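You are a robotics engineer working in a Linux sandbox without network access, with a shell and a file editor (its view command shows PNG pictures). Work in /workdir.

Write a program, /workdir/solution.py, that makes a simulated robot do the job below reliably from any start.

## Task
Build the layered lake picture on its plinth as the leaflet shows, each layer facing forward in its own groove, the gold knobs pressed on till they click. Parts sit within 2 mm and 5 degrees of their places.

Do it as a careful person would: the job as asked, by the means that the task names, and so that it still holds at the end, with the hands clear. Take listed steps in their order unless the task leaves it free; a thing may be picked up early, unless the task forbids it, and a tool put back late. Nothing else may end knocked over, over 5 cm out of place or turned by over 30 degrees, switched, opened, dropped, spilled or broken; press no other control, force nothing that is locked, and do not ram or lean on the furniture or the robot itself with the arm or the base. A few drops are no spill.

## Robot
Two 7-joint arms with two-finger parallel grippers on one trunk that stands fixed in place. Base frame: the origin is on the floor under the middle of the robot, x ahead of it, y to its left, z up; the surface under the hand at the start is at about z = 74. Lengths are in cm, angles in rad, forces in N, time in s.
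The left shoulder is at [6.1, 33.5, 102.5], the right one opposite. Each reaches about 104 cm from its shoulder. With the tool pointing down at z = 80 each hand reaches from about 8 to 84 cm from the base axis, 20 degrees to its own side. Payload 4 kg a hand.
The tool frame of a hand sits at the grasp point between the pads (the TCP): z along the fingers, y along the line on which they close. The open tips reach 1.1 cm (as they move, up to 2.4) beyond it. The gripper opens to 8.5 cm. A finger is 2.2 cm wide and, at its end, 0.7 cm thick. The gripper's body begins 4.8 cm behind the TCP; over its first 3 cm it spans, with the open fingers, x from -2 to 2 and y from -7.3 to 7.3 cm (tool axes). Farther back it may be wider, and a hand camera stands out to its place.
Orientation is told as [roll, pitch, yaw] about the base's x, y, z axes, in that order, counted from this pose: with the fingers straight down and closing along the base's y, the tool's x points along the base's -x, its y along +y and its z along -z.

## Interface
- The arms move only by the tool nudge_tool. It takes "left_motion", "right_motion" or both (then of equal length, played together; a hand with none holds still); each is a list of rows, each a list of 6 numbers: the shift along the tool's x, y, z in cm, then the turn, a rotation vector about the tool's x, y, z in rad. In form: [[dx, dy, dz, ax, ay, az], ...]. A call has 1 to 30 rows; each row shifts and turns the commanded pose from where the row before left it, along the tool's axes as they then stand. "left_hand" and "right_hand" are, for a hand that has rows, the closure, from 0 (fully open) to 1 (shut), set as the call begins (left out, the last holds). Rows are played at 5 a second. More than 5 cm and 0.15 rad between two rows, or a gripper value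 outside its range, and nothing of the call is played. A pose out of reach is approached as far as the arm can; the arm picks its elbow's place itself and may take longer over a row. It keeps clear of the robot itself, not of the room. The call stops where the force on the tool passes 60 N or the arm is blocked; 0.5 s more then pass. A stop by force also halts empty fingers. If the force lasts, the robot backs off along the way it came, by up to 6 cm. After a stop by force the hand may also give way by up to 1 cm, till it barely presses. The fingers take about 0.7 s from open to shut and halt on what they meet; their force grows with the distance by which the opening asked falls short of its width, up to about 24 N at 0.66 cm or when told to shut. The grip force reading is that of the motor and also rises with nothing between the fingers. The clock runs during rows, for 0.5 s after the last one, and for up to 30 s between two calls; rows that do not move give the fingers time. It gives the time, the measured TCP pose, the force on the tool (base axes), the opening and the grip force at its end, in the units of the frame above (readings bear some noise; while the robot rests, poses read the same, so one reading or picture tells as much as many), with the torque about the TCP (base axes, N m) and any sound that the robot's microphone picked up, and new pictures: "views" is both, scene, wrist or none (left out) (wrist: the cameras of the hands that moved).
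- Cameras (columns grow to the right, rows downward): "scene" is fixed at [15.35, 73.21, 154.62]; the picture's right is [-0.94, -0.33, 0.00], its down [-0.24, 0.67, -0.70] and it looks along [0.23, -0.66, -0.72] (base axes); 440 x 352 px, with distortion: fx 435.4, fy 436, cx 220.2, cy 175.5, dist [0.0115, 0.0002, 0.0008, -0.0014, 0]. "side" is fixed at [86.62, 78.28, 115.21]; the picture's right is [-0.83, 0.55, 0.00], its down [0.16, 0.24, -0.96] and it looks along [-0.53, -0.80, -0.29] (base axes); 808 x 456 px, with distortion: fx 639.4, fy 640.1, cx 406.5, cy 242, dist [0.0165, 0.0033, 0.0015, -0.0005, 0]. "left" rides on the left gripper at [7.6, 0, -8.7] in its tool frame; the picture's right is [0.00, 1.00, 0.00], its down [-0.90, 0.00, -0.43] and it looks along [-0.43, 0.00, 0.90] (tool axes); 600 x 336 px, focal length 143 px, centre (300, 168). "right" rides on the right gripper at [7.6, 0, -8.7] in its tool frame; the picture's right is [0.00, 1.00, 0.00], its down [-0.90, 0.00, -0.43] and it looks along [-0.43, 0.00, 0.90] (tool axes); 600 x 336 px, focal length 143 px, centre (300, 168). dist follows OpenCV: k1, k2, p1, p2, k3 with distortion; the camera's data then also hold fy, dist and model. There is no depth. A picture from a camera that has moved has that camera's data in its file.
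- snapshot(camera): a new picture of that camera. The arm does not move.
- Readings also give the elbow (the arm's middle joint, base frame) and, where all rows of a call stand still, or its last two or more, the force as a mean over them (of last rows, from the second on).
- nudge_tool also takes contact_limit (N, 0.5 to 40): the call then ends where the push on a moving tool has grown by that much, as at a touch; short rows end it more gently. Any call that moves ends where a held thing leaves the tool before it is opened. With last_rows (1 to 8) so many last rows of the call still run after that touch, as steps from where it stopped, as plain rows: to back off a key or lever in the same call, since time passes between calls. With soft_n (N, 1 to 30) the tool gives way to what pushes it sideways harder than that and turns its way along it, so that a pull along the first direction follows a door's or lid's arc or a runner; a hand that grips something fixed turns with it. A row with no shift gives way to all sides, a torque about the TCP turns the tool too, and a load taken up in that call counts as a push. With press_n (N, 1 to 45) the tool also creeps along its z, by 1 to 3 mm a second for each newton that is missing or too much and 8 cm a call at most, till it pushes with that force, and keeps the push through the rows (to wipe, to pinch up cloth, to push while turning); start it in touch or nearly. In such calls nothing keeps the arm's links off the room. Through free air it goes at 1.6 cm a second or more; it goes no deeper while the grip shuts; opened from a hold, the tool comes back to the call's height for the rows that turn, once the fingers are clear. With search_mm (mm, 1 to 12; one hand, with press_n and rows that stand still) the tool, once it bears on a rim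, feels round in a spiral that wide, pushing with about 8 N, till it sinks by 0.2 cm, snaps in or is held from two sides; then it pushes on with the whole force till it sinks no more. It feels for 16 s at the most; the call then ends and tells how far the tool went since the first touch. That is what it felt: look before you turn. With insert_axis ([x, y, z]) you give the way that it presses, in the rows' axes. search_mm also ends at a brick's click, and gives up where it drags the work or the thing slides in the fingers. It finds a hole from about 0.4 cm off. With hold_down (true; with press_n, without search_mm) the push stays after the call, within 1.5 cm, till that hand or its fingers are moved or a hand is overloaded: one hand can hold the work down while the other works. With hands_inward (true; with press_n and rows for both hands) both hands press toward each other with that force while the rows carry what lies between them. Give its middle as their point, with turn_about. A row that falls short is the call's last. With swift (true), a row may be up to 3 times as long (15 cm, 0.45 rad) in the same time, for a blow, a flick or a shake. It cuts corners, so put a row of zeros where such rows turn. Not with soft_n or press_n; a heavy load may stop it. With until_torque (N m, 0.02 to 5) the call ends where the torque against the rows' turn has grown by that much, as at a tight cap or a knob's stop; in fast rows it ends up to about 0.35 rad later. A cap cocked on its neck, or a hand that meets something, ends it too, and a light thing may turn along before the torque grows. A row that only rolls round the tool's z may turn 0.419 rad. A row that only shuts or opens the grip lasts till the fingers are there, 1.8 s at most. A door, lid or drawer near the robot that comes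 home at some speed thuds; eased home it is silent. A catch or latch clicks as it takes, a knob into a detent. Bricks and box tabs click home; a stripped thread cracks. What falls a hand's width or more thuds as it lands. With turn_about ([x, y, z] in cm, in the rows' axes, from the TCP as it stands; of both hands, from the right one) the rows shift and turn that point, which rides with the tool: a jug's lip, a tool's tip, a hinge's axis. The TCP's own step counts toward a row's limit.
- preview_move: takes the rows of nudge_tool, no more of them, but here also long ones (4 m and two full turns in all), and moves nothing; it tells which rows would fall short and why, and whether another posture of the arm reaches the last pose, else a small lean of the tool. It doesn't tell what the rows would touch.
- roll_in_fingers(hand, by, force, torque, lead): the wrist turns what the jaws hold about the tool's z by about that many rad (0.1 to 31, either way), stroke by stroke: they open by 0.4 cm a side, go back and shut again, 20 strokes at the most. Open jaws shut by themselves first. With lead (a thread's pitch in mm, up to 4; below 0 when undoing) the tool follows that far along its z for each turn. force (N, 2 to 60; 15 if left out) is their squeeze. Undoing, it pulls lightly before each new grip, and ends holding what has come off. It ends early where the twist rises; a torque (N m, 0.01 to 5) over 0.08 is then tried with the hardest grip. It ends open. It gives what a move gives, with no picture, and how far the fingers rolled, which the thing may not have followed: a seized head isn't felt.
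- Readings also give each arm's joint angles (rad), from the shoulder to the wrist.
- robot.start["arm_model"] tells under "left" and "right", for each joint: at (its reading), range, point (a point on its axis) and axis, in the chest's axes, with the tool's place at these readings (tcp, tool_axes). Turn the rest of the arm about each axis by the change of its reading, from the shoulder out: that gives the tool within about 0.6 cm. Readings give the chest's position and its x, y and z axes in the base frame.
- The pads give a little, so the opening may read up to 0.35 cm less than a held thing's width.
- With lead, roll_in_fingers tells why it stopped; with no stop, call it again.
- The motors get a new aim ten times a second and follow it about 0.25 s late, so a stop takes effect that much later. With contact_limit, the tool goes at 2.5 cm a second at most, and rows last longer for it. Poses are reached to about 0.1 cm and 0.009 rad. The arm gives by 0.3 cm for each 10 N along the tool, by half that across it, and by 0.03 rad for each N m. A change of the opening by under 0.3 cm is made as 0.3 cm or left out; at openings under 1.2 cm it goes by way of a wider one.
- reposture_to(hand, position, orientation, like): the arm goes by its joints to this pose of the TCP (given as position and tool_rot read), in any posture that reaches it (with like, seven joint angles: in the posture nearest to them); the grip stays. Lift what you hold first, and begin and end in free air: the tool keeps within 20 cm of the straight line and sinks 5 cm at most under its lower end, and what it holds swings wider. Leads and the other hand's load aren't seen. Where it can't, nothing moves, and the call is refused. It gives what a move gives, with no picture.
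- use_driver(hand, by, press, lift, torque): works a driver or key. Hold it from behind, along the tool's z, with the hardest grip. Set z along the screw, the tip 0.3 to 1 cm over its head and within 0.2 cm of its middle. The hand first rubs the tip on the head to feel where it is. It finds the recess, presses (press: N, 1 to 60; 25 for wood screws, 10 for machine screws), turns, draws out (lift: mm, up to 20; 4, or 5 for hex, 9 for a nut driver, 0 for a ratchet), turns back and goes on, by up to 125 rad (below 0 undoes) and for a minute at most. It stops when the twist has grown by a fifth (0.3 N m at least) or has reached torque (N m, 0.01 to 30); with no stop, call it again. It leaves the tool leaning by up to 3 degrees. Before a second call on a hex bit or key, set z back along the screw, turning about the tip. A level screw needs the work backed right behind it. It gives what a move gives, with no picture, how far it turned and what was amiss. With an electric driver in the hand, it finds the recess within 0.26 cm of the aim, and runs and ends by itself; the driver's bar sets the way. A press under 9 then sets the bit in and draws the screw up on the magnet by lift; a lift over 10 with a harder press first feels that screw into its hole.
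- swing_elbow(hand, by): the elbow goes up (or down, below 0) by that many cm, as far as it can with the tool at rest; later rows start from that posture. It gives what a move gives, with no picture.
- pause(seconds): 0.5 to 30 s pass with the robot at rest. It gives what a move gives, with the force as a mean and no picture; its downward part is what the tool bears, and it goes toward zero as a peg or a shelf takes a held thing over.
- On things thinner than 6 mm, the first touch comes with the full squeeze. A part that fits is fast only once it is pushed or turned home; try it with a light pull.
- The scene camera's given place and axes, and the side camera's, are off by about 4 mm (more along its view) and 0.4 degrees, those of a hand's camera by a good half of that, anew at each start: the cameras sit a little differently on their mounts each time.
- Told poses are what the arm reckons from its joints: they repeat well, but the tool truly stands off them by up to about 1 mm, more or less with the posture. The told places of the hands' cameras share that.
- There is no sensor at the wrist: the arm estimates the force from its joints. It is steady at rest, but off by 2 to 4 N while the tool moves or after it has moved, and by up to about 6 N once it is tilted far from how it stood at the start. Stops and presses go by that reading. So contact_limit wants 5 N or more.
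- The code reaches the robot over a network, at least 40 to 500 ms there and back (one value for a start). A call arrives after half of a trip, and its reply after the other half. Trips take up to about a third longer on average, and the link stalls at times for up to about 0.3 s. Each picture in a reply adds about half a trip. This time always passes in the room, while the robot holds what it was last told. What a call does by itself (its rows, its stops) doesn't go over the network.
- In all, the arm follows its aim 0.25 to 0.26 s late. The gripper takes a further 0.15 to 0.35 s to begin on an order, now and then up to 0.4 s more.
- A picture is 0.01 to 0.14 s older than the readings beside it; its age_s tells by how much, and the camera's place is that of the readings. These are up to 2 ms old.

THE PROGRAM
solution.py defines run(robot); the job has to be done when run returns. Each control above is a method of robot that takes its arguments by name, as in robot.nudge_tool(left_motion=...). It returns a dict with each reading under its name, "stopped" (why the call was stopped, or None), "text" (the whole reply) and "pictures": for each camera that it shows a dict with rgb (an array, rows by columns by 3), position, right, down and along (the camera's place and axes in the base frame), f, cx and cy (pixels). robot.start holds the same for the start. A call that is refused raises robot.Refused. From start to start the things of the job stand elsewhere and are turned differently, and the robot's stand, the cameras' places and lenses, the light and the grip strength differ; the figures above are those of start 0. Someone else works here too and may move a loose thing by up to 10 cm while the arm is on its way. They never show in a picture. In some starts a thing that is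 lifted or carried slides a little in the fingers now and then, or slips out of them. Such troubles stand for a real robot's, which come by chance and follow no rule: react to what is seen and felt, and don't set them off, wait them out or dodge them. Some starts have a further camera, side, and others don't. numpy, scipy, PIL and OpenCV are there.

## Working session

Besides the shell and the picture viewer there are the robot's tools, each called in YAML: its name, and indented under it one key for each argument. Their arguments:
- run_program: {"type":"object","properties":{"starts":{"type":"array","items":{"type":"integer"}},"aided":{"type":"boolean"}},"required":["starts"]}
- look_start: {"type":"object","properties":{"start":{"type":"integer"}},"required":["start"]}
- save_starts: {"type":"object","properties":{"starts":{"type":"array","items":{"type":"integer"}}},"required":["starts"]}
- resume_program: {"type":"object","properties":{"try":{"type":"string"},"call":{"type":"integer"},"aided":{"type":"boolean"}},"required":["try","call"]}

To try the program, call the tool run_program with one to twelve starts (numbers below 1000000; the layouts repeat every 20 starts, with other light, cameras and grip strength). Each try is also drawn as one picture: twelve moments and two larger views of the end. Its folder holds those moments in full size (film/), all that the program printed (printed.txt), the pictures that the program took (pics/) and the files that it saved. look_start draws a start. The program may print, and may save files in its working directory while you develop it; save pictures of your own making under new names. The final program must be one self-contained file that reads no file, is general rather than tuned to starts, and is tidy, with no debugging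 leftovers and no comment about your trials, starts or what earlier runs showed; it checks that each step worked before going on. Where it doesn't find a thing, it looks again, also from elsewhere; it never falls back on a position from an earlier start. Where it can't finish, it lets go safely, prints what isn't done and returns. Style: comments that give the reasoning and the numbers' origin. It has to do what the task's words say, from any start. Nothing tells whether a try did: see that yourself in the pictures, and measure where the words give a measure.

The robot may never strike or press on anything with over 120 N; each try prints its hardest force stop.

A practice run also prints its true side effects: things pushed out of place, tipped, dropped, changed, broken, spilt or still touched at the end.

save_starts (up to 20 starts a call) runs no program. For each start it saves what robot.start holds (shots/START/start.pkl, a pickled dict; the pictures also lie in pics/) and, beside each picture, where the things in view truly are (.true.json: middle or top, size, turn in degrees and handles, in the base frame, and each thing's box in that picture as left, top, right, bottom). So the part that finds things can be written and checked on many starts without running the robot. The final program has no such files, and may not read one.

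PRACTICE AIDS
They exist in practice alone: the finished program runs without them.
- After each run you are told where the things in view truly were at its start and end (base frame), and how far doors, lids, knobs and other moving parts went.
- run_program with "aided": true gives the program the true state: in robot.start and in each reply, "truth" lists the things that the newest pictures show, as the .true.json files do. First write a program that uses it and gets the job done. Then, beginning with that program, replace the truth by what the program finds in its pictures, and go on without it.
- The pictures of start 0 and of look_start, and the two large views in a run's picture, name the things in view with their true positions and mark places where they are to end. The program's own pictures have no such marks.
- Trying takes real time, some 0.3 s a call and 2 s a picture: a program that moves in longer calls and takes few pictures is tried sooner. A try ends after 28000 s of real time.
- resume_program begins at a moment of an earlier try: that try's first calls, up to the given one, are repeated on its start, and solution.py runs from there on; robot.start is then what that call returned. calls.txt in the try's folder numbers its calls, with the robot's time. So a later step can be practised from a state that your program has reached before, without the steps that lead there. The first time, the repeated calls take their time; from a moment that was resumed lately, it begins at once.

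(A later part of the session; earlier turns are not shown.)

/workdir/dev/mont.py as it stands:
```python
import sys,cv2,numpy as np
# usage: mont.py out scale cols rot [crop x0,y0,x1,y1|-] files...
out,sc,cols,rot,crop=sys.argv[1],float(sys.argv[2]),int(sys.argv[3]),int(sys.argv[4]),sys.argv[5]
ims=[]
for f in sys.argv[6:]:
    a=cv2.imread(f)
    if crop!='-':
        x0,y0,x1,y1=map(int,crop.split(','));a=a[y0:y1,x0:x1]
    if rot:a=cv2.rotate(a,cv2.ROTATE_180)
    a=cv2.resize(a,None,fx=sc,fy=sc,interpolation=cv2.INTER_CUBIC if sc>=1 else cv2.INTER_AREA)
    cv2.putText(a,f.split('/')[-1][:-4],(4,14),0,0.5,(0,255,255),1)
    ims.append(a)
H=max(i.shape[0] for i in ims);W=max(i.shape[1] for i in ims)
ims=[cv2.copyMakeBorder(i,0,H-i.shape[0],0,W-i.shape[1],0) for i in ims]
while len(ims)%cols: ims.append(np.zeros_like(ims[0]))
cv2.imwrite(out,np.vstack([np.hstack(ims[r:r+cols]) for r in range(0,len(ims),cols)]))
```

View /tmp/m.png

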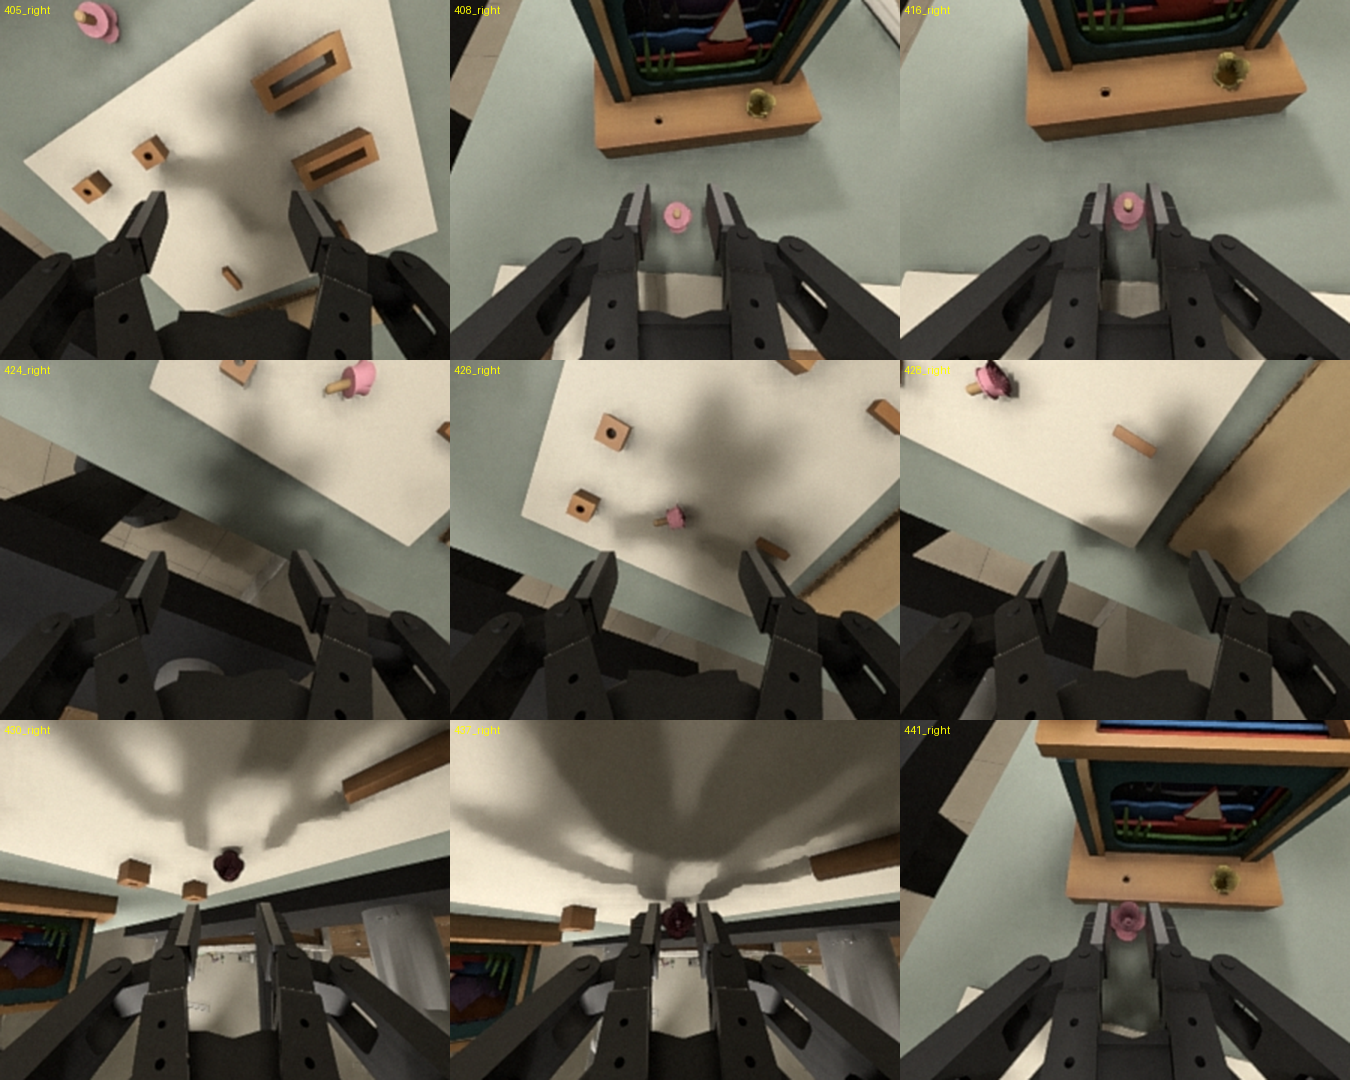

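```bash
cd /workdir; grep -n "def looks_seated" -B1 -A24 src/o_small.py | cut -c1-130; grep -n "def feel" -A16 src/b_arm.py | cut -c1-130;  grep -n "def set_layer" -A90 src/m_builder.py | cut -c1-130
```

```text
367-
368:    def looks_seated(self, hand, kind, seat):
369-        """Whether the pictures show a rose upright and low in its hole."""
370-        pose, _ = self.inspect(hand, kind, seat([0, 0, kind.middle])) or (Pose(), None)
371-        return tilt_of(pose) < 1 and np.linalg.norm(pose.p - seat.p) < 0.8 and pose.p[2] < seat.p[2] + 0.15
372-
373-    def set_rose(self, hand, kind, sign):
374-        seat = Pose([sign * ROSE_HOLE[0], ROSE_HOLE[1], -PEG])
375-        # The pads reach past the flower for a surer hold; the rose drops the last 0.55 cm by itself.
376-        held, put = self.fetch_small(hand, kind, (self.plinth * seat).raised(0.55))
377-        grip = (self.plinth * seat).inv * put.raised(-0.55) * held.inv
378-        view = self.hover(hand, lambda plinth: [self.lookout(hand, kind, plinth * seat * grip)],
379-                          held, [-1.2, -1.2, -1], [1.2, 1.2, kind.height])
380-        plinth, fit = refine([view], self.plinth, plinth_edges, [0.15, 0.15, 0.03, 0, 0, 0.01], (3, 1.5), self.boxes)
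381-        note("  front", view.index, fit.x[:3], np.degrees(fit.x[5]), fit.error[:2], fit.count, fit.sought)
382-        home = plinth * seat * grip
383-        # A touch beside the hole tells how far the rose has slid in the pads.
384-        aside = home.shifted(-sign * plinth.R[:, 0])
385-        hand.move(aside.raised(PEG + 2.2))
386-        rim = hand.touch(home.p[2] + PEG - 0.5)
387-        note("  rim %.2f" % (rim - home.p[2] - PEG))
388-        end = max(rim - PEG, home.p[2] + 0.55) + 0.05
389-        if not hand.feed(home, rim, end, [np.zeros(3)]):
390-            hand.press(9, 2, search_mm=4)
391-            note("  search", hand.pose.p - home.p, "%.2f %.2f" % (rim - hand.pose.p[2], rim - end))
392-            if hand.pose.p[2] > rim - 0.6 * (rim - end) and not hand.feed(home, rim, end, pattern(0.11, 0.4)):
309:    def feel(self, pose, point, depth, height=1.5):
310-        """Lower the shut fingertips, turned as in the pose, on a point. Returns how far over it they stop."""
311-        # Of fingers that lean by 15 degrees only the lower edge touches.
312-        tip = [np.interp(pose.R[2, 0], [-0.26, -0.1, 0.1, 0.26], [1, 0, 0, -1]), 0, finger_reach(0)]
313-        over = pose.shifted(point - pose(tip))
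314-        self.move(over.raised(height), opening=0)
315-        self.grip(0)
316-        return self.touch(over.p[2] - depth) - over.p[2]
317-
318-    def look(self):
319-        """A picture. Its camera pose is the finest reading there is, so it also trims the others."""
320-        view = View(self.robot.snapshot(camera=self.side)["pictures"][self.side], self.fix, self.width)
321-        if self.table is None:
322-            self.table = table_tint(view)
323-        view.colours = Colours(view.rgb, self.table)
324-        trim = 0.3 * (view.tool.p - self.pose.p)
325-        self.bias = self.bias + trim
393:    def set_layer(self, hand, kind):
394-        groove = Pose([0, SLOT[1] + GROOVE_PITCH * (3 - LAYERS.index(kind)), 0])
395-        hand, held = self.fetch(hand, kind, [groove], self.take_layer)
396-        hand.safe = max(hand.safe, CLEAR + 8.5)
397-        hand.move((hand.aim.raised(1.6), 0.8))
398-        # From beside the plinth, best from behind, the lower corner shows against the table and the frame is in sight.
399-        lookouts = [Pose([0, y, PANEL[2] + 3.5]) for y in (7.5, -7.5)]
400-        taken, zero, along = held, None, 0.0
401-        for tries, across in enumerate((0, 0, 0, 0.15, -0.15, 0, 0.3, -0.3, 0.15, -0.15, 0, 0)):
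402-            view = self.hover(hand, lambda plinth: [plinth * pose * held.inv for pose in lookouts], held, *LAYER_BOX)
403-            swing = swing_seen(view, taken)
404-            note("  swing", view.index, swing and "%.1f" % np.degrees(swing))
405-            if swing is not None:
406-                # Up to 0.035 rad may be the first picture's own error; from then on even the least turn shows.
407-                zero = swing * (abs(swing) < 0.035) if zero is None else zero
408-                held = swung(taken, swing - zero)
409-                if swing < -0.07 and tries > 1:         # the upper corner hides the lower, so it may be much more
410-                    raise Trouble("the %s has turned in the fingers" % kind.name)
411-            end = self.slide_in(hand, self.plinth * groove * Pose([along, across, 0]), held)
412-            if end is None:
413-                if self.seat_layer(hand, self.plinth * groove, kind.name):
414-                    break
415-                taken, held, zero, end = hand.held, hand.held, None, 0
416-            along, hand.safe = np.clip(along - 0.2 * end, -0.6, 0.6), hand.aim.p[2]      # the mouth is 0.55 cm too wide
417-        else:
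418-            raise Trouble("the %s doesn't slide in" % kind.name)
419-        del self.rack[kind]
420-        self.built.append((groove, *LAYER_BOX))
421-        hand.rise(4)
422-        self.track_plinth(hand.look())
423-
424-    @staticmethod
425-    def slide_in(hand, seat, held):
426-        """Lower a layer into its grooves. If it won't go, draw it out and tell which end met something (-1, 0, 1)."""
427-        home = seat * held.inv
428-        # The fingers are thicker than the gap to the last layer, so they stop just over its top.
429-        tips = home([[-1.1, 0, finger_reach(0)], [1.1, 0, finger_reach(0)]])[:, 2].min()
430-        hand.move(home.raised(PANEL[2] + 3.5))
431-        # 4 N on a corner turn the layer in the pads. The force reading misses that, but the arm's give shows it.
432-        gives = []
433-        for height in (PANEL[2] + 1.2, PANEL[2] - 0.55, PANEL[2] - 1.2, TOP + 0.1 - tips):
434-            goal = hand.aim.at_height(home.p[2] + height)
435-            stopped = hand.advance(goal, 0.5, 8)
436-            gives.append(np.r_[hand.pose.p[2] - goal.p[2], turn_of(hand.pose.R @ goal.R.T) @ seat.R[:, 1]])
437-            lag, tilt = gives[-1] - gives[0]
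438-            note("  give %.2f %.2f" % (lag, np.degrees(tilt)), stopped)
439-            if stopped or (lag > 0.14 and len(gives) < 4):
440-                note("  blocked", hand.pose.p - home.p)
441-                hand.move((home.at_height(max(hand.pose.p[2], home.p[2] + PANEL[2]) + 0.5), 1.5),
442-                          home.raised(PANEL[2] + 3.5))
443-                return -np.sign(tilt) * (abs(tilt) > 0.003)
444-        return None
445-
446-    def seat_layer(self, hand, seat, name):
447-        """Let the layer run down its last 3 cm; if the shutting fingers still meet it, they push it down.
448-
449-        Returns whether it is home. If not, the hand has drawn it out again.
450-        """
451-        def felt(tool, x, start):
452-            """How far its top stands too high. 0.25 cm to the front, the fingertips miss the layer behind it."""
453-            height = hand.feel(tool, seat([x, -0.25, LAYER[2]]), 0.8, start)
454-            note("  felt %.2f" % height)
455-            if height < -0.55:
456-                self.last, self.astray = seat, True
457-                raise Trouble("the %s isn't in its grooves" % name)
458-            return height
459-
460-        hand.play([hand.aim] * 2, 1.3)
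461-        (source, opening), hand.origin, hand.safe = hand.origin, None, CLEAR
462-        if hand.grip(0) < 0.12 and felt(hand.aim, 0, 0.5) < 0.25:
463-            return True
464-        tool = hand_down(hand.aim.p, hand.aim.yaw - np.pi)
465-        hand.move(hand.aim.raised(4), tool.raised(4), opening=1.3)
466-        for _ in range(3):                      # it wedges like a drawer, so the higher end has to give first
467-            ends, heights = (-4.5, 4.5), []
468-            for end in ends:
469-                heights.append(felt(tool, end, 3.8))
470-                hand.move(hand.aim.at_height(tool.p[2] + 4))
471-            note("  ends", heights)
472-            if max(heights) < 0.25:
473-                return True
474-            if min(heights) > 0.8:              # it rides on a rib, and a push would only pry the sides apart
475-                self.last, self.astray, source = seat.raised(np.mean(heights)), True, source * hand.held
476-                grip = Pose(np.r_[seat.p[:2], TOP - 0.1 + finger_reach(0)], tool.R)
477-                hand.move(grip.at_height(hand.aim.p[2]), opening=1.7)
478-                held = self.close_on(hand, self.last, self.last.inv * grip, 2 * LAYER[1], 0.3)
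479-                hand.origin, hand.safe = (source * held.inv, opening), CLEAR + 10
480-                hand.move(((seat * held.inv).raised(PANEL[2] + 3.5), 1.5))
481-                return False
482-            felt(tool, ends[int(np.argmax(heights))], 3.8)
483-            hand.press(15)
```

```bash
cd /workdir; ls runs/047_start515/pics/*.png | xargs -n1 basename | sed 's/.png//' | sed -n 20,75p | tr '\n' ' '; echo; awk '{printf "%s:%s:%s ", $1,$2,substr($4,1,4)}' runs/047_start515/calls.txt | cut -d' ' -f100-260
```

```text
075_right 080_left 082_left 085_left 087_left 089_left 092_left 096_left 100_left 109_left 116_left 124_left 130_left 138_left 152_left 154_left 159_left 162_left 179_left 181_left 183_left 186_left 188_left 190_left 192_left 195_left 197_left 199_left 201_left 203_left 207_right 209_right 211_right 221_left 223_left 226_left 228_left 230_left 232_left 234_left 237_left 241_right 243_right 245_right 249_right 258_left 260_left 262_left 266_left 274_left 286_left 288_left 293_left 296_left 308_left 311_left 
100:156.5:nudg 101:157.5:nudg 102:157.5:snap 103:158.4:nudg 104:159.9:nudg 105:161.3:nudg 106:162.2:nudg 107:163.3:nudg 108:163.4:snap 109:164.2:nudg 110:165.8:nudg 111:167.1:nudg 112:168.1:nudg 113:169.2:nudg 114:170.2:nudg 115:170.2:snap 116:171.1:nudg 117:172.6:nudg 118:174.0:nudg 119:174.9:nudg 120:177.7:nudg 121:179.0:nudg 122:180.2:nudg 123:180.9:nudg 124:181.7:nudg 125:183.8:nudg 126:184.5:nudg 127:184.6:snap 128:188.3:nudg 129:188.3:snap 130:189.8:nudg 131:192.9:nudg 132:194.3:nudg 133:194.3:snap 134:195.3:nudg 135:199.5:nudg 136:199.5:snap 137:200.6:nudg 138:202.2:nudg 139:203.5:nudg 140:204.4:nudg 141:207.2:nudg 142:209.4:nudg 143:210.5:nudg 144:211.7:nudg 145:213.1:nudg 146:213.9:nudg 147:220.4:nudg 148:224.2:nudg 149:225.1:nudg 150:226.7:nudg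 151:226.7:snap 152:228.5:nudg 153:228.6:snap 154:231.4:nudg 155:231.4:snap 156:233.2:nudg 157:233.3:snap 158:240.1:nudg 159:240.1:snap 160:242.1:nudg 161:242.1:snap 162:244.9:nudg 163:245.0:snap 164:246.8:nudg 165:246.8:snap 166:253.0:nudg 167:253.0:snap 168:255.0:nudg 169:255.0:snap 170:257.9:nudg 171:257.9:snap 172:259.7:nudg 173:259.7:snap 174:292.3:nudg 175:298.7:nudg 176:298.7:snap 177:300.7:nudg 178:300.7:snap 179:301.7:nudg 180:301.7:snap 181:302.8:nudg 182:305.5:nudg 183:306.7:nudg 184:307.8:nudg 185:308.8:nudg 186:309.5:nudg 187:314.3:nudg 188:318.3:nudg 189:318.4:snap 190:323.4:nudg 191:323.4:snap 192:326.2:nudg 193:326.3:snap 194:328.2:nudg 195:328.3:snap 196:334.8:nudg 197:334.8:snap 198:339.9:nudg 199:340.0:snap 200:342.9:nudg 201:342.9:snap 202:344.8:nudg 203:344.8:snap 204:367.8:nudg 205:372.9:nudg 206:372.9:snap 207:374.9:nudg 208:374.9:snap 209:376.7:nudg 210:376.7:snap 211:377.9:nudg 212:380.6:nudg 213:382.5:nudg 214:382.6:snap 215:384.2:nudg 216:385.8:nudg 217:386.6:nudg 218:398.1:repo 219:399.8:nudg 220:402.8:nudg 221:402.9:snap 222:404.1:nudg 223:404.1:snap 224:405.1:nudg 225:405.1:snap 226:406.2:nudg 227:408.8:nudg 228:410.1:nudg 229:410.2:snap 230:411.4:nudg 231:412.1:nudg 232:414.2:nudg 233:417.1:nudg 234:418.2:nudg 235:423.0:nudg 236:423.0:snap 237:423.9:nudg 238:425.5:nudg 239:426.8:nudg 240:427.8:nudg 241:430.7:nudg 242:432.1:nudg 243:433.4:nudg 244:434.2:nudg 245:434.9:nudg 246:437.0:nudg 247:437.9:nudg 248:437.9:snap 249:442.9:nudg 250:443.0:snap 251:444.2:nudg 252:447.2:nudg 253:448.5:nudg 254:448.6:snap 255:449.6:nudg 256:453.9:nudg 257:454.0:snap 258:455.0:nudg 259:456.6:nudg 260:457.9:nudg
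```

```bash
cd /workdir; P=runs/047_start515/pics; python3 dev/mont.py /tmp/m.png 0.75 3 0 - $P/{130,138,152,154,159,162,179,181,186,188,195,197,199,201,203}_left.png; sed -n 483,500p src/m_builder.py; grep -n "def take_layer" -A42 src/m_builder.py | cut -c1-130
```

```text
            hand.press(15)
            hand.move(hand.aim.at_height(tool.p[2] + 4))
        raise GiveUp("the %s sticks in its grooves" % name)

    # ---- the top plate

    def take_plate(self, hand, kind, seats):
        self.last = self.board
        view = self.look_down(hand, self.board.p, TOP + 24)
        plate, fit = find_plate([view], footprint(self.plinth, 10, 6.4))
        if fit < 0.45:
            raise Trouble("the top plate isn't to be seen")
        plate = plate.at_height(TABLE + 2.3)
        grip, width = self.easiest_grip(hand, kind, plate, seats)
        hand.travel(plate * grip * Pose([-MOUNT.p[0] + 1, 0, -10]), CLEAR, 6.9)
        view = hand.look()
        plate, fit = refine([view], plate, plate_edges, [0.5, 0.5, 0.3, 0, 0, 0.05])
        note("plate", view.index, plate.p, fit.x[:3], np.degrees(fit.x[3:]), fit.count, fit.sought)
369:    def take_layer(self, hand, kind, grooves):
370-        if self.rack:
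371-            self.last = self.stand(kind)
372-        if not self.rack_sure:
373-            self.read_rack(hand)
374-        self.last = layer = self.stand(kind)
375-        self.rack_sure = False
376-        grip, width = self.easiest_grip(hand, kind, layer, grooves)
377-        for looks in range(3):
378-            over = camera_over(layer.p, layer.p[2] + LAYER[2] + 15.5, (layer * grip).yaw - np.pi)
379-            hand.travel(over * Pose([0.3, 0, 0]), hand.aim.p[2] if looks else CLEAR, 1.7)
380-            view = hand.look()
381-            fits = [(*refine([view], layer * leaning(lean), layer_edges, [0.6, 0.4, 0.3, 0.003, 0.002, 0.04],
382-                             (7, 7, 3, 1.5)), lean) for lean in (0, 1, -1)]
383-            layer, fit, lean = max(fits, key=lambda found: found[1].share - 0.15 * abs(found[2]))
384-            layer = flat(*layer.p[:2], TABLE + BOARD[2], layer.yaw)
385-            note(kind.name, view.index, fit.x[:3], np.degrees(fit.x[3:]), fit.error[:2], fit.count, fit.sought, lean or "")
386-            if fit.share < 0.5:
387-                break
388-            if fit.share > 0.8 and fit.error[0] < 0.06:
389-                self.rack_pose, self.rack_sure = layer * self.stand(kind).inv * self.rack_pose, True
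390-                return self.take(hand, layer * leaning(lean), grip, width)
391-        raise Trouble("the %s isn't where it was" % kind.name)
392-
393-    def set_layer(self, hand, kind):
394-        groove = Pose([0, SLOT[1] + GROOVE_PITCH * (3 - LAYERS.index(kind)), 0])
395-        hand, held = self.fetch(hand, kind, [groove], self.take_layer)
396-        hand.safe = max(hand.safe, CLEAR + 8.5)
397-        hand.move((hand.aim.raised(1.6), 0.8))
398-        # From beside the plinth, best from behind, the lower corner shows against the table and the frame is in sight.
399-        lookouts = [Pose([0, y, PANEL[2] + 3.5]) for y in (7.5, -7.5)]
400-        taken, zero, along = held, None, 0.0
401-        for tries, across in enumerate((0, 0, 0, 0.15, -0.15, 0, 0.3, -0.3, 0.15, -0.15, 0, 0)):
402-            view = self.hover(hand, lambda plinth: [plinth * pose * held.inv for pose in lookouts], held, *LAYER_BOX)
403-            swing = swing_seen(view, taken)
404-            note("  swing", view.index, swing and "%.1f" % np.degrees(swing))
405-            if swing is not None:
406-                # Up to 0.035 rad may be the first picture's own error; from then on even the least turn shows.
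407-                zero = swing * (abs(swing) < 0.035) if zero is None else zero
408-                held = swung(taken, swing - zero)
409-                if swing < -0.07 and tries > 1:         # the upper corner hides the lower, so it may be much more
410-                    raise Trouble("the %s has turned in the fingers" % kind.name)
411-            end = self.slide_in(hand, self.plinth * groove * Pose([along, across, 0]), held)
```

View /tmp/m.png

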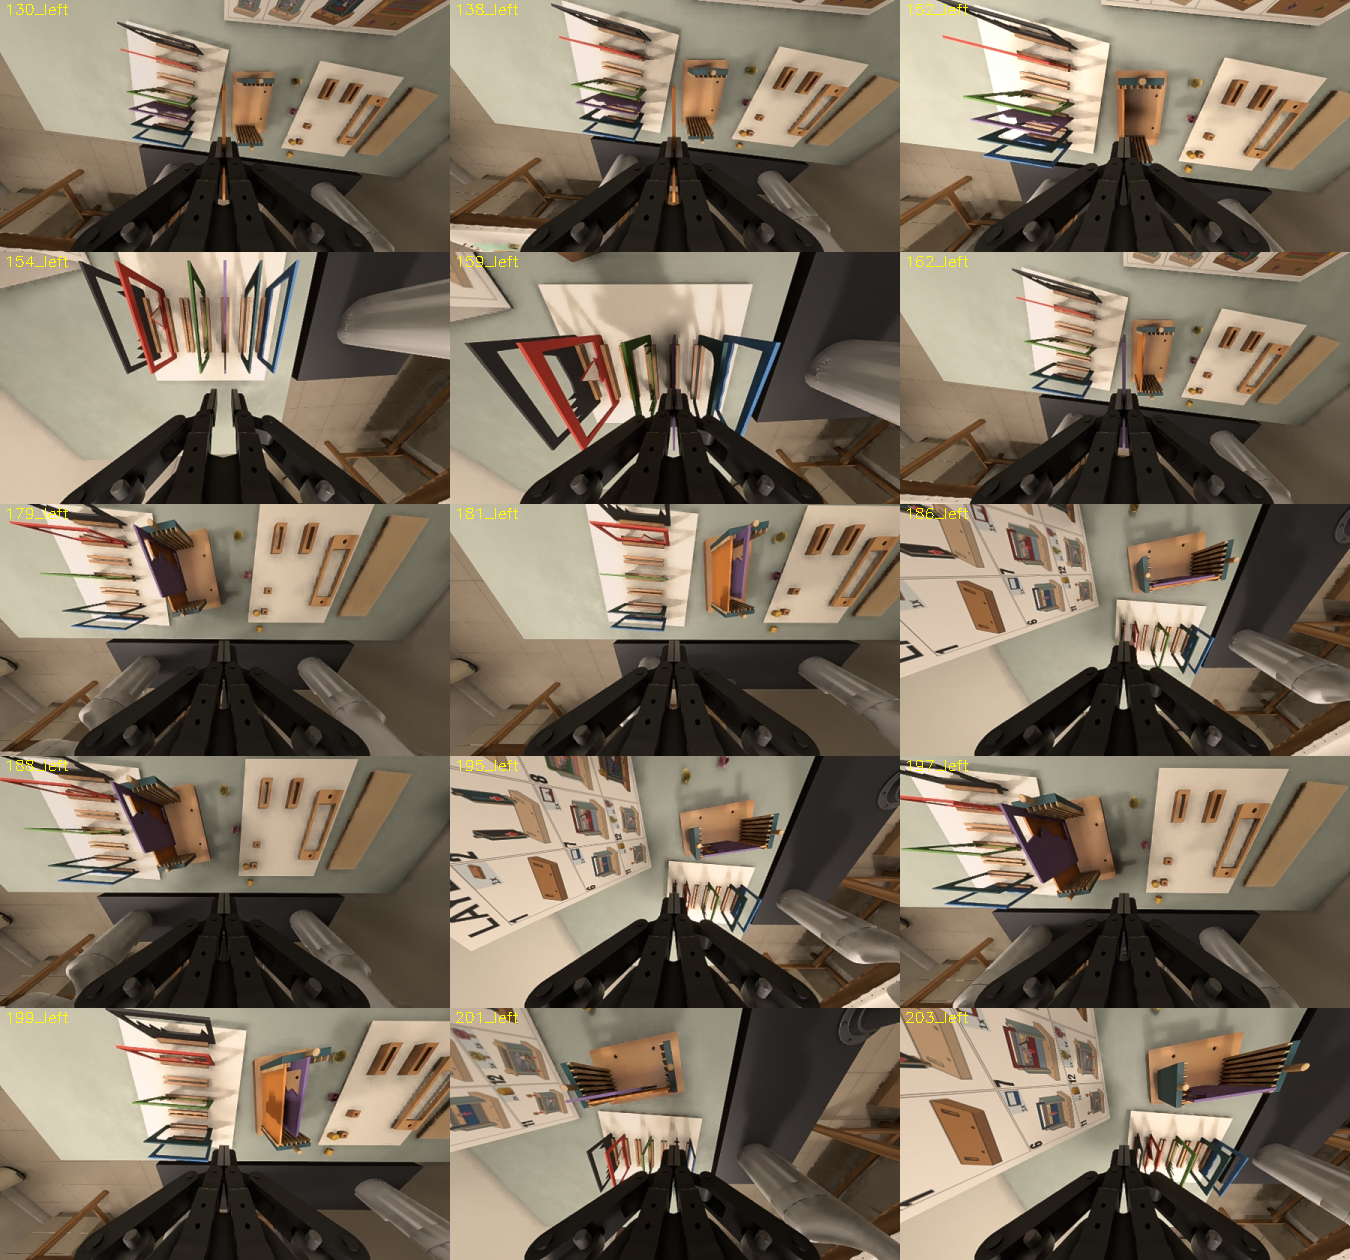

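```bash
cd /workdir; P=runs/047_start515/pics; python3 dev/mont.py /tmp/m.png 1.5 3 0 150,0,450,220 $P/{179_left,181_left,197_left,207_right,209_right,211_right,221_left,228_left,230_left,241_right,243_right,245_right}.png;  python3 dev/mont.py /tmp/m2.png 0.75 3 0 - $P/{249_right,258_left,260_left,262_left,266_left,274_left,286_left,288_left,293_left}.png; ls runs/047_start515/film
```

```text
00_0s.png
01_36s.png
02_61s.png
03_108s.png
04_141s.png
05_194s.png
06_247s.png
07_398s.png
08_498s.png
09_686s.png
10_802s.png
11_908s.png
```

View /tmp/m.png

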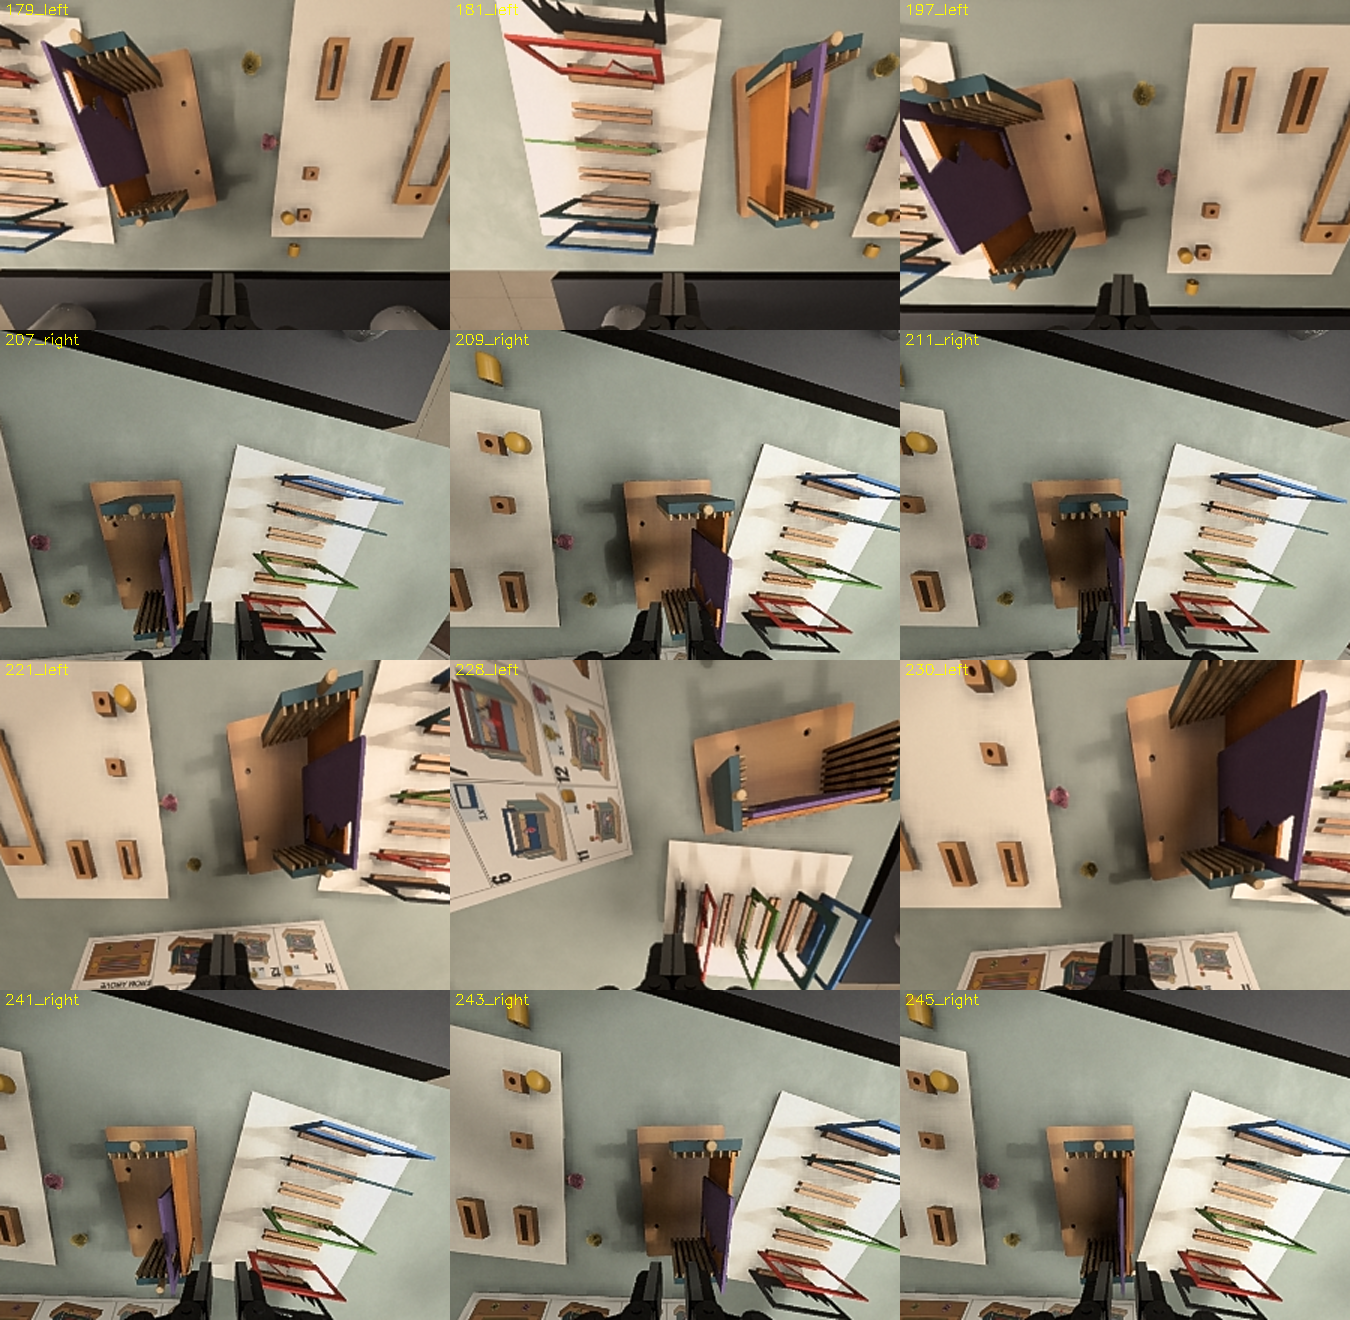

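View /tmp/m2.png

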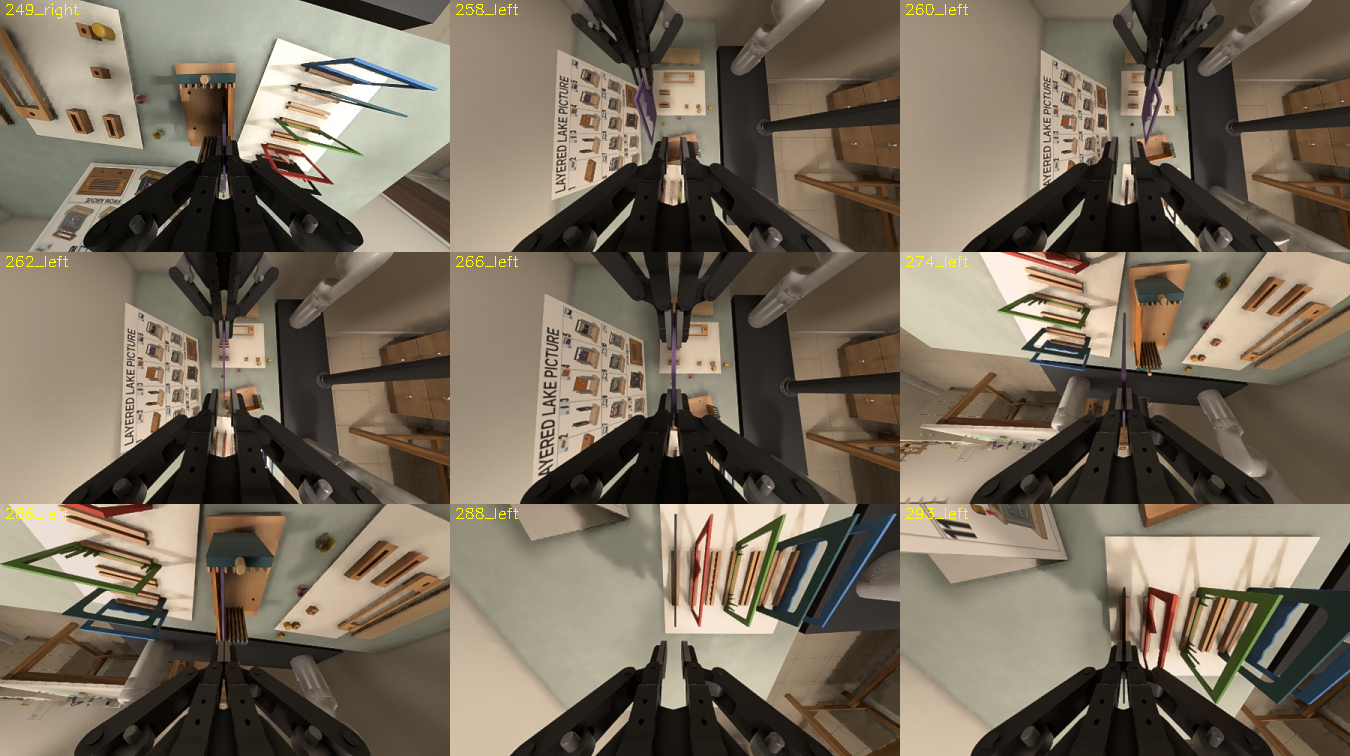

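```bash
cd /workdir; ls runs/047_start514/pics/*.png | xargs -n1 basename | sed 's/.png//;s/_left/l/;s/_right/r/' | sed -n 20,160p | tr '\n' ' '; echo; P=runs/047_start514/pics; python3 dev/mont.py /tmp/m.png 0.75 3 0 - $P/{109,116,118,121,128,130,135,137,141}_left.png $P/{146,148}_right.png;  grep -n "def hover" -A38 src/m_builder.py | cut -c1-130
```

```text
085r 093l 095l 098l 100l 102l 104l 109l 116l 118l 121l 123l 125l 128l 130l 132l 135l 137l 141l 146r 148r 150r 155r 163r 189r 191r 194r 196r 199l 202l 204l 206l 211r 213r 215r 217r 220r 222r 224r 226r 230l 232l 234l 236l 241r 243r 245r 247r 249r 251r 254r 256r 259r 261r 263r 265r 269l 271l 273l 275l 277l 280l 282l 286l 290l 296l 303l 309l 315l 321l 328l 334l 340l 346l 352l 359l 373r 375r 377r 379r 382l 385l 387l 390l 392l 394l 396l 398l 402l 404l 406l 408l 411l 413l 415l 417l 421l 423l 425l 427l 429l 431l 433l 435l 437l 442r 444r 446r 448r 451l 453l 455l 457l 461r 463r 465r 467r 469r 471r 473r 475r 477r 479r 482r 484r 487l 489l 491l 493l 495l 497l 499l 503l 505l 507l 509l 511l 513l 
211:    def hover(self, hand, poses_for, *load):
212-        """Go to one of poses_for(plinth), the first if it can be, and look; follow the plinth if it has moved."""
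213-        for _ in range(3):
214-            poses = poses_for(self.plinth)
215-            self.reach(hand, poses, hand.safe, 25 * np.arange(len(poses)))
216-            view = hand.look()
217-            if self.track_plinth(view, load):
218-                return view
219-            self.seek_plinth(hand)
220-        raise Trouble("the plinth can't be measured")
221-
222-    # ---- the sides
223-
224-    def board_views(self, hand, board):
225-        """Two pictures from over a board, and the board in them."""
226-        for _ in range(2):
227-            views = [self.look_down(hand, board.p[:2] + [6 * s, 1.5 * s], TOP + 27, [-np.pi / 2, np.pi / 2])
228-                     for s in (-1, 1)]
229-            found, fit = find_board(views, near(board.p, 14))
230-            note("  board", found.p, np.degrees(found.yaw), fit)
231-            if fit < 0.3:
232-                raise Trouble("a board isn't to be seen")
233-            moved, board = np.linalg.norm(found.p - board.p), found
234-            if moved < 3:
235-                break
236-        return views, board
237-
238-    def take_side(self, hand, kind, slots):
239-        self.last = self.board
240-        views, self.board = self.board_views(hand, self.board)
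241-        sides = find_sides(views, footprint(self.board, *BOARD[:2]))
242-        if not sides:
243-            raise Trouble("no side stands on the board")
244-        side, *others = sorted(sides, key=lambda side: np.linalg.norm(side.p - self.plinth.p))
245-        self.spare = [Box(other, *SIDE_BOX) for other in others]
246-        grip, width = self.easiest_grip(hand, kind, side, slots)
247-        end_on = self.easiest(hand, [way.pose for way in kind.usual[:2]], lambda look: [side * look, side * grip])
248-        for good in (0.75, 0.65, 0.55):         # a doubtful fit has to come out the same again
249-            hand.travel((side * end_on).raised(6), CLEAR, min(width + 2, 7.4))
```

View /tmp/m.png

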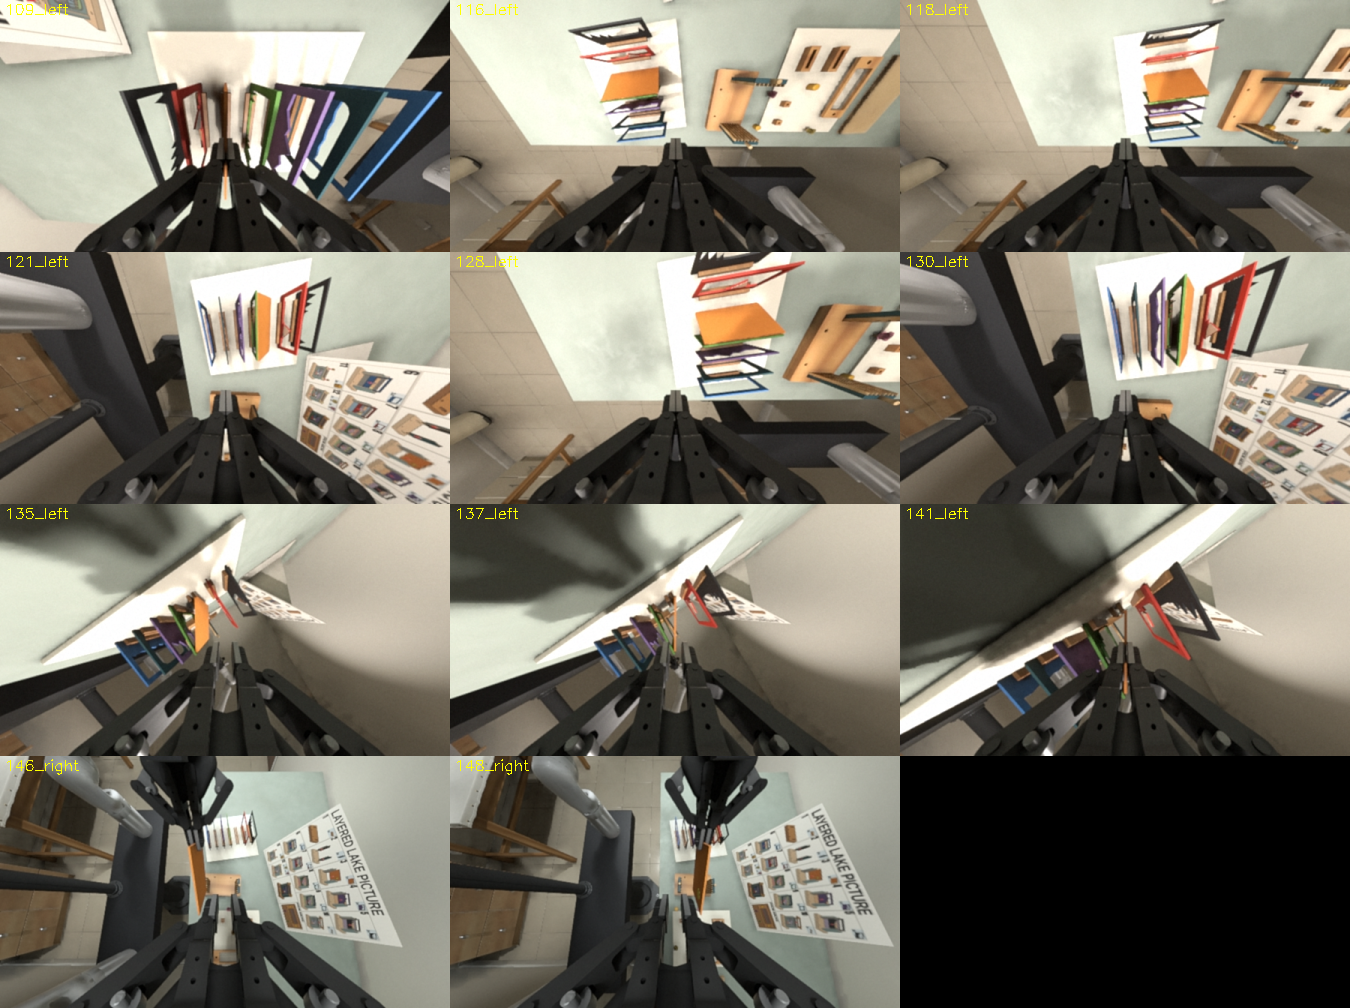

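```bash
cd /workdir; P=runs/047_start514/pics; python3 dev/mont.py /tmp/m.png 0.75 3 0 - $P/{150,155,163,189,191}_right.png $P/{230,232}_left.png $P/{259,261}_right.png $P/{277,282,286,290,296,303,321,352,359}_left.png; python3 dev/mont.py /tmp/m2.png 1.5 3 0 150,0,450,220 $P/{373,375,377}_right.png $P/{385,387,390}_left.png;  awk '{printf "%s:%s:%s ", $1,$2,substr($4,1,4)}' runs/047_start514/calls.txt | cut -d' ' -f124-170
```

```text
124:201.2:snap 125:202.2:nudg 126:204.8:nudg 127:205.9:nudg 128:206.0:snap 129:207.2:nudg 130:207.9:nudg 131:209.5:nudg 132:212.3:nudg 133:213.2:nudg 134:217.4:nudg 135:217.4:snap 136:218.4:nudg 137:219.9:nudg 138:221.3:nudg 139:222.2:nudg 140:225.0:nudg 141:226.3:nudg 142:227.5:nudg 143:229.0:nudg 144:229.9:nudg 145:230.7:nudg 146:237.4:nudg 147:238.1:nudg 148:239.4:nudg 149:240.2:nudg 150:246.2:nudg 151:246.9:nudg 152:247.9:nudg 153:250.2:nudg 154:251.4:nudg 155:252.8:nudg 156:253.8:nudg 157:254.6:nudg 158:256.0:nudg 159:256.1:snap 160:258.0:nudg 161:258.1:snap 162:260.9:nudg 163:261.0:snap 164:262.8:nudg 165:262.9:snap 166:269.5:nudg 167:273.5:nudg 168:273.6:snap 169:275.5:nudg 170:275.6:snap
```

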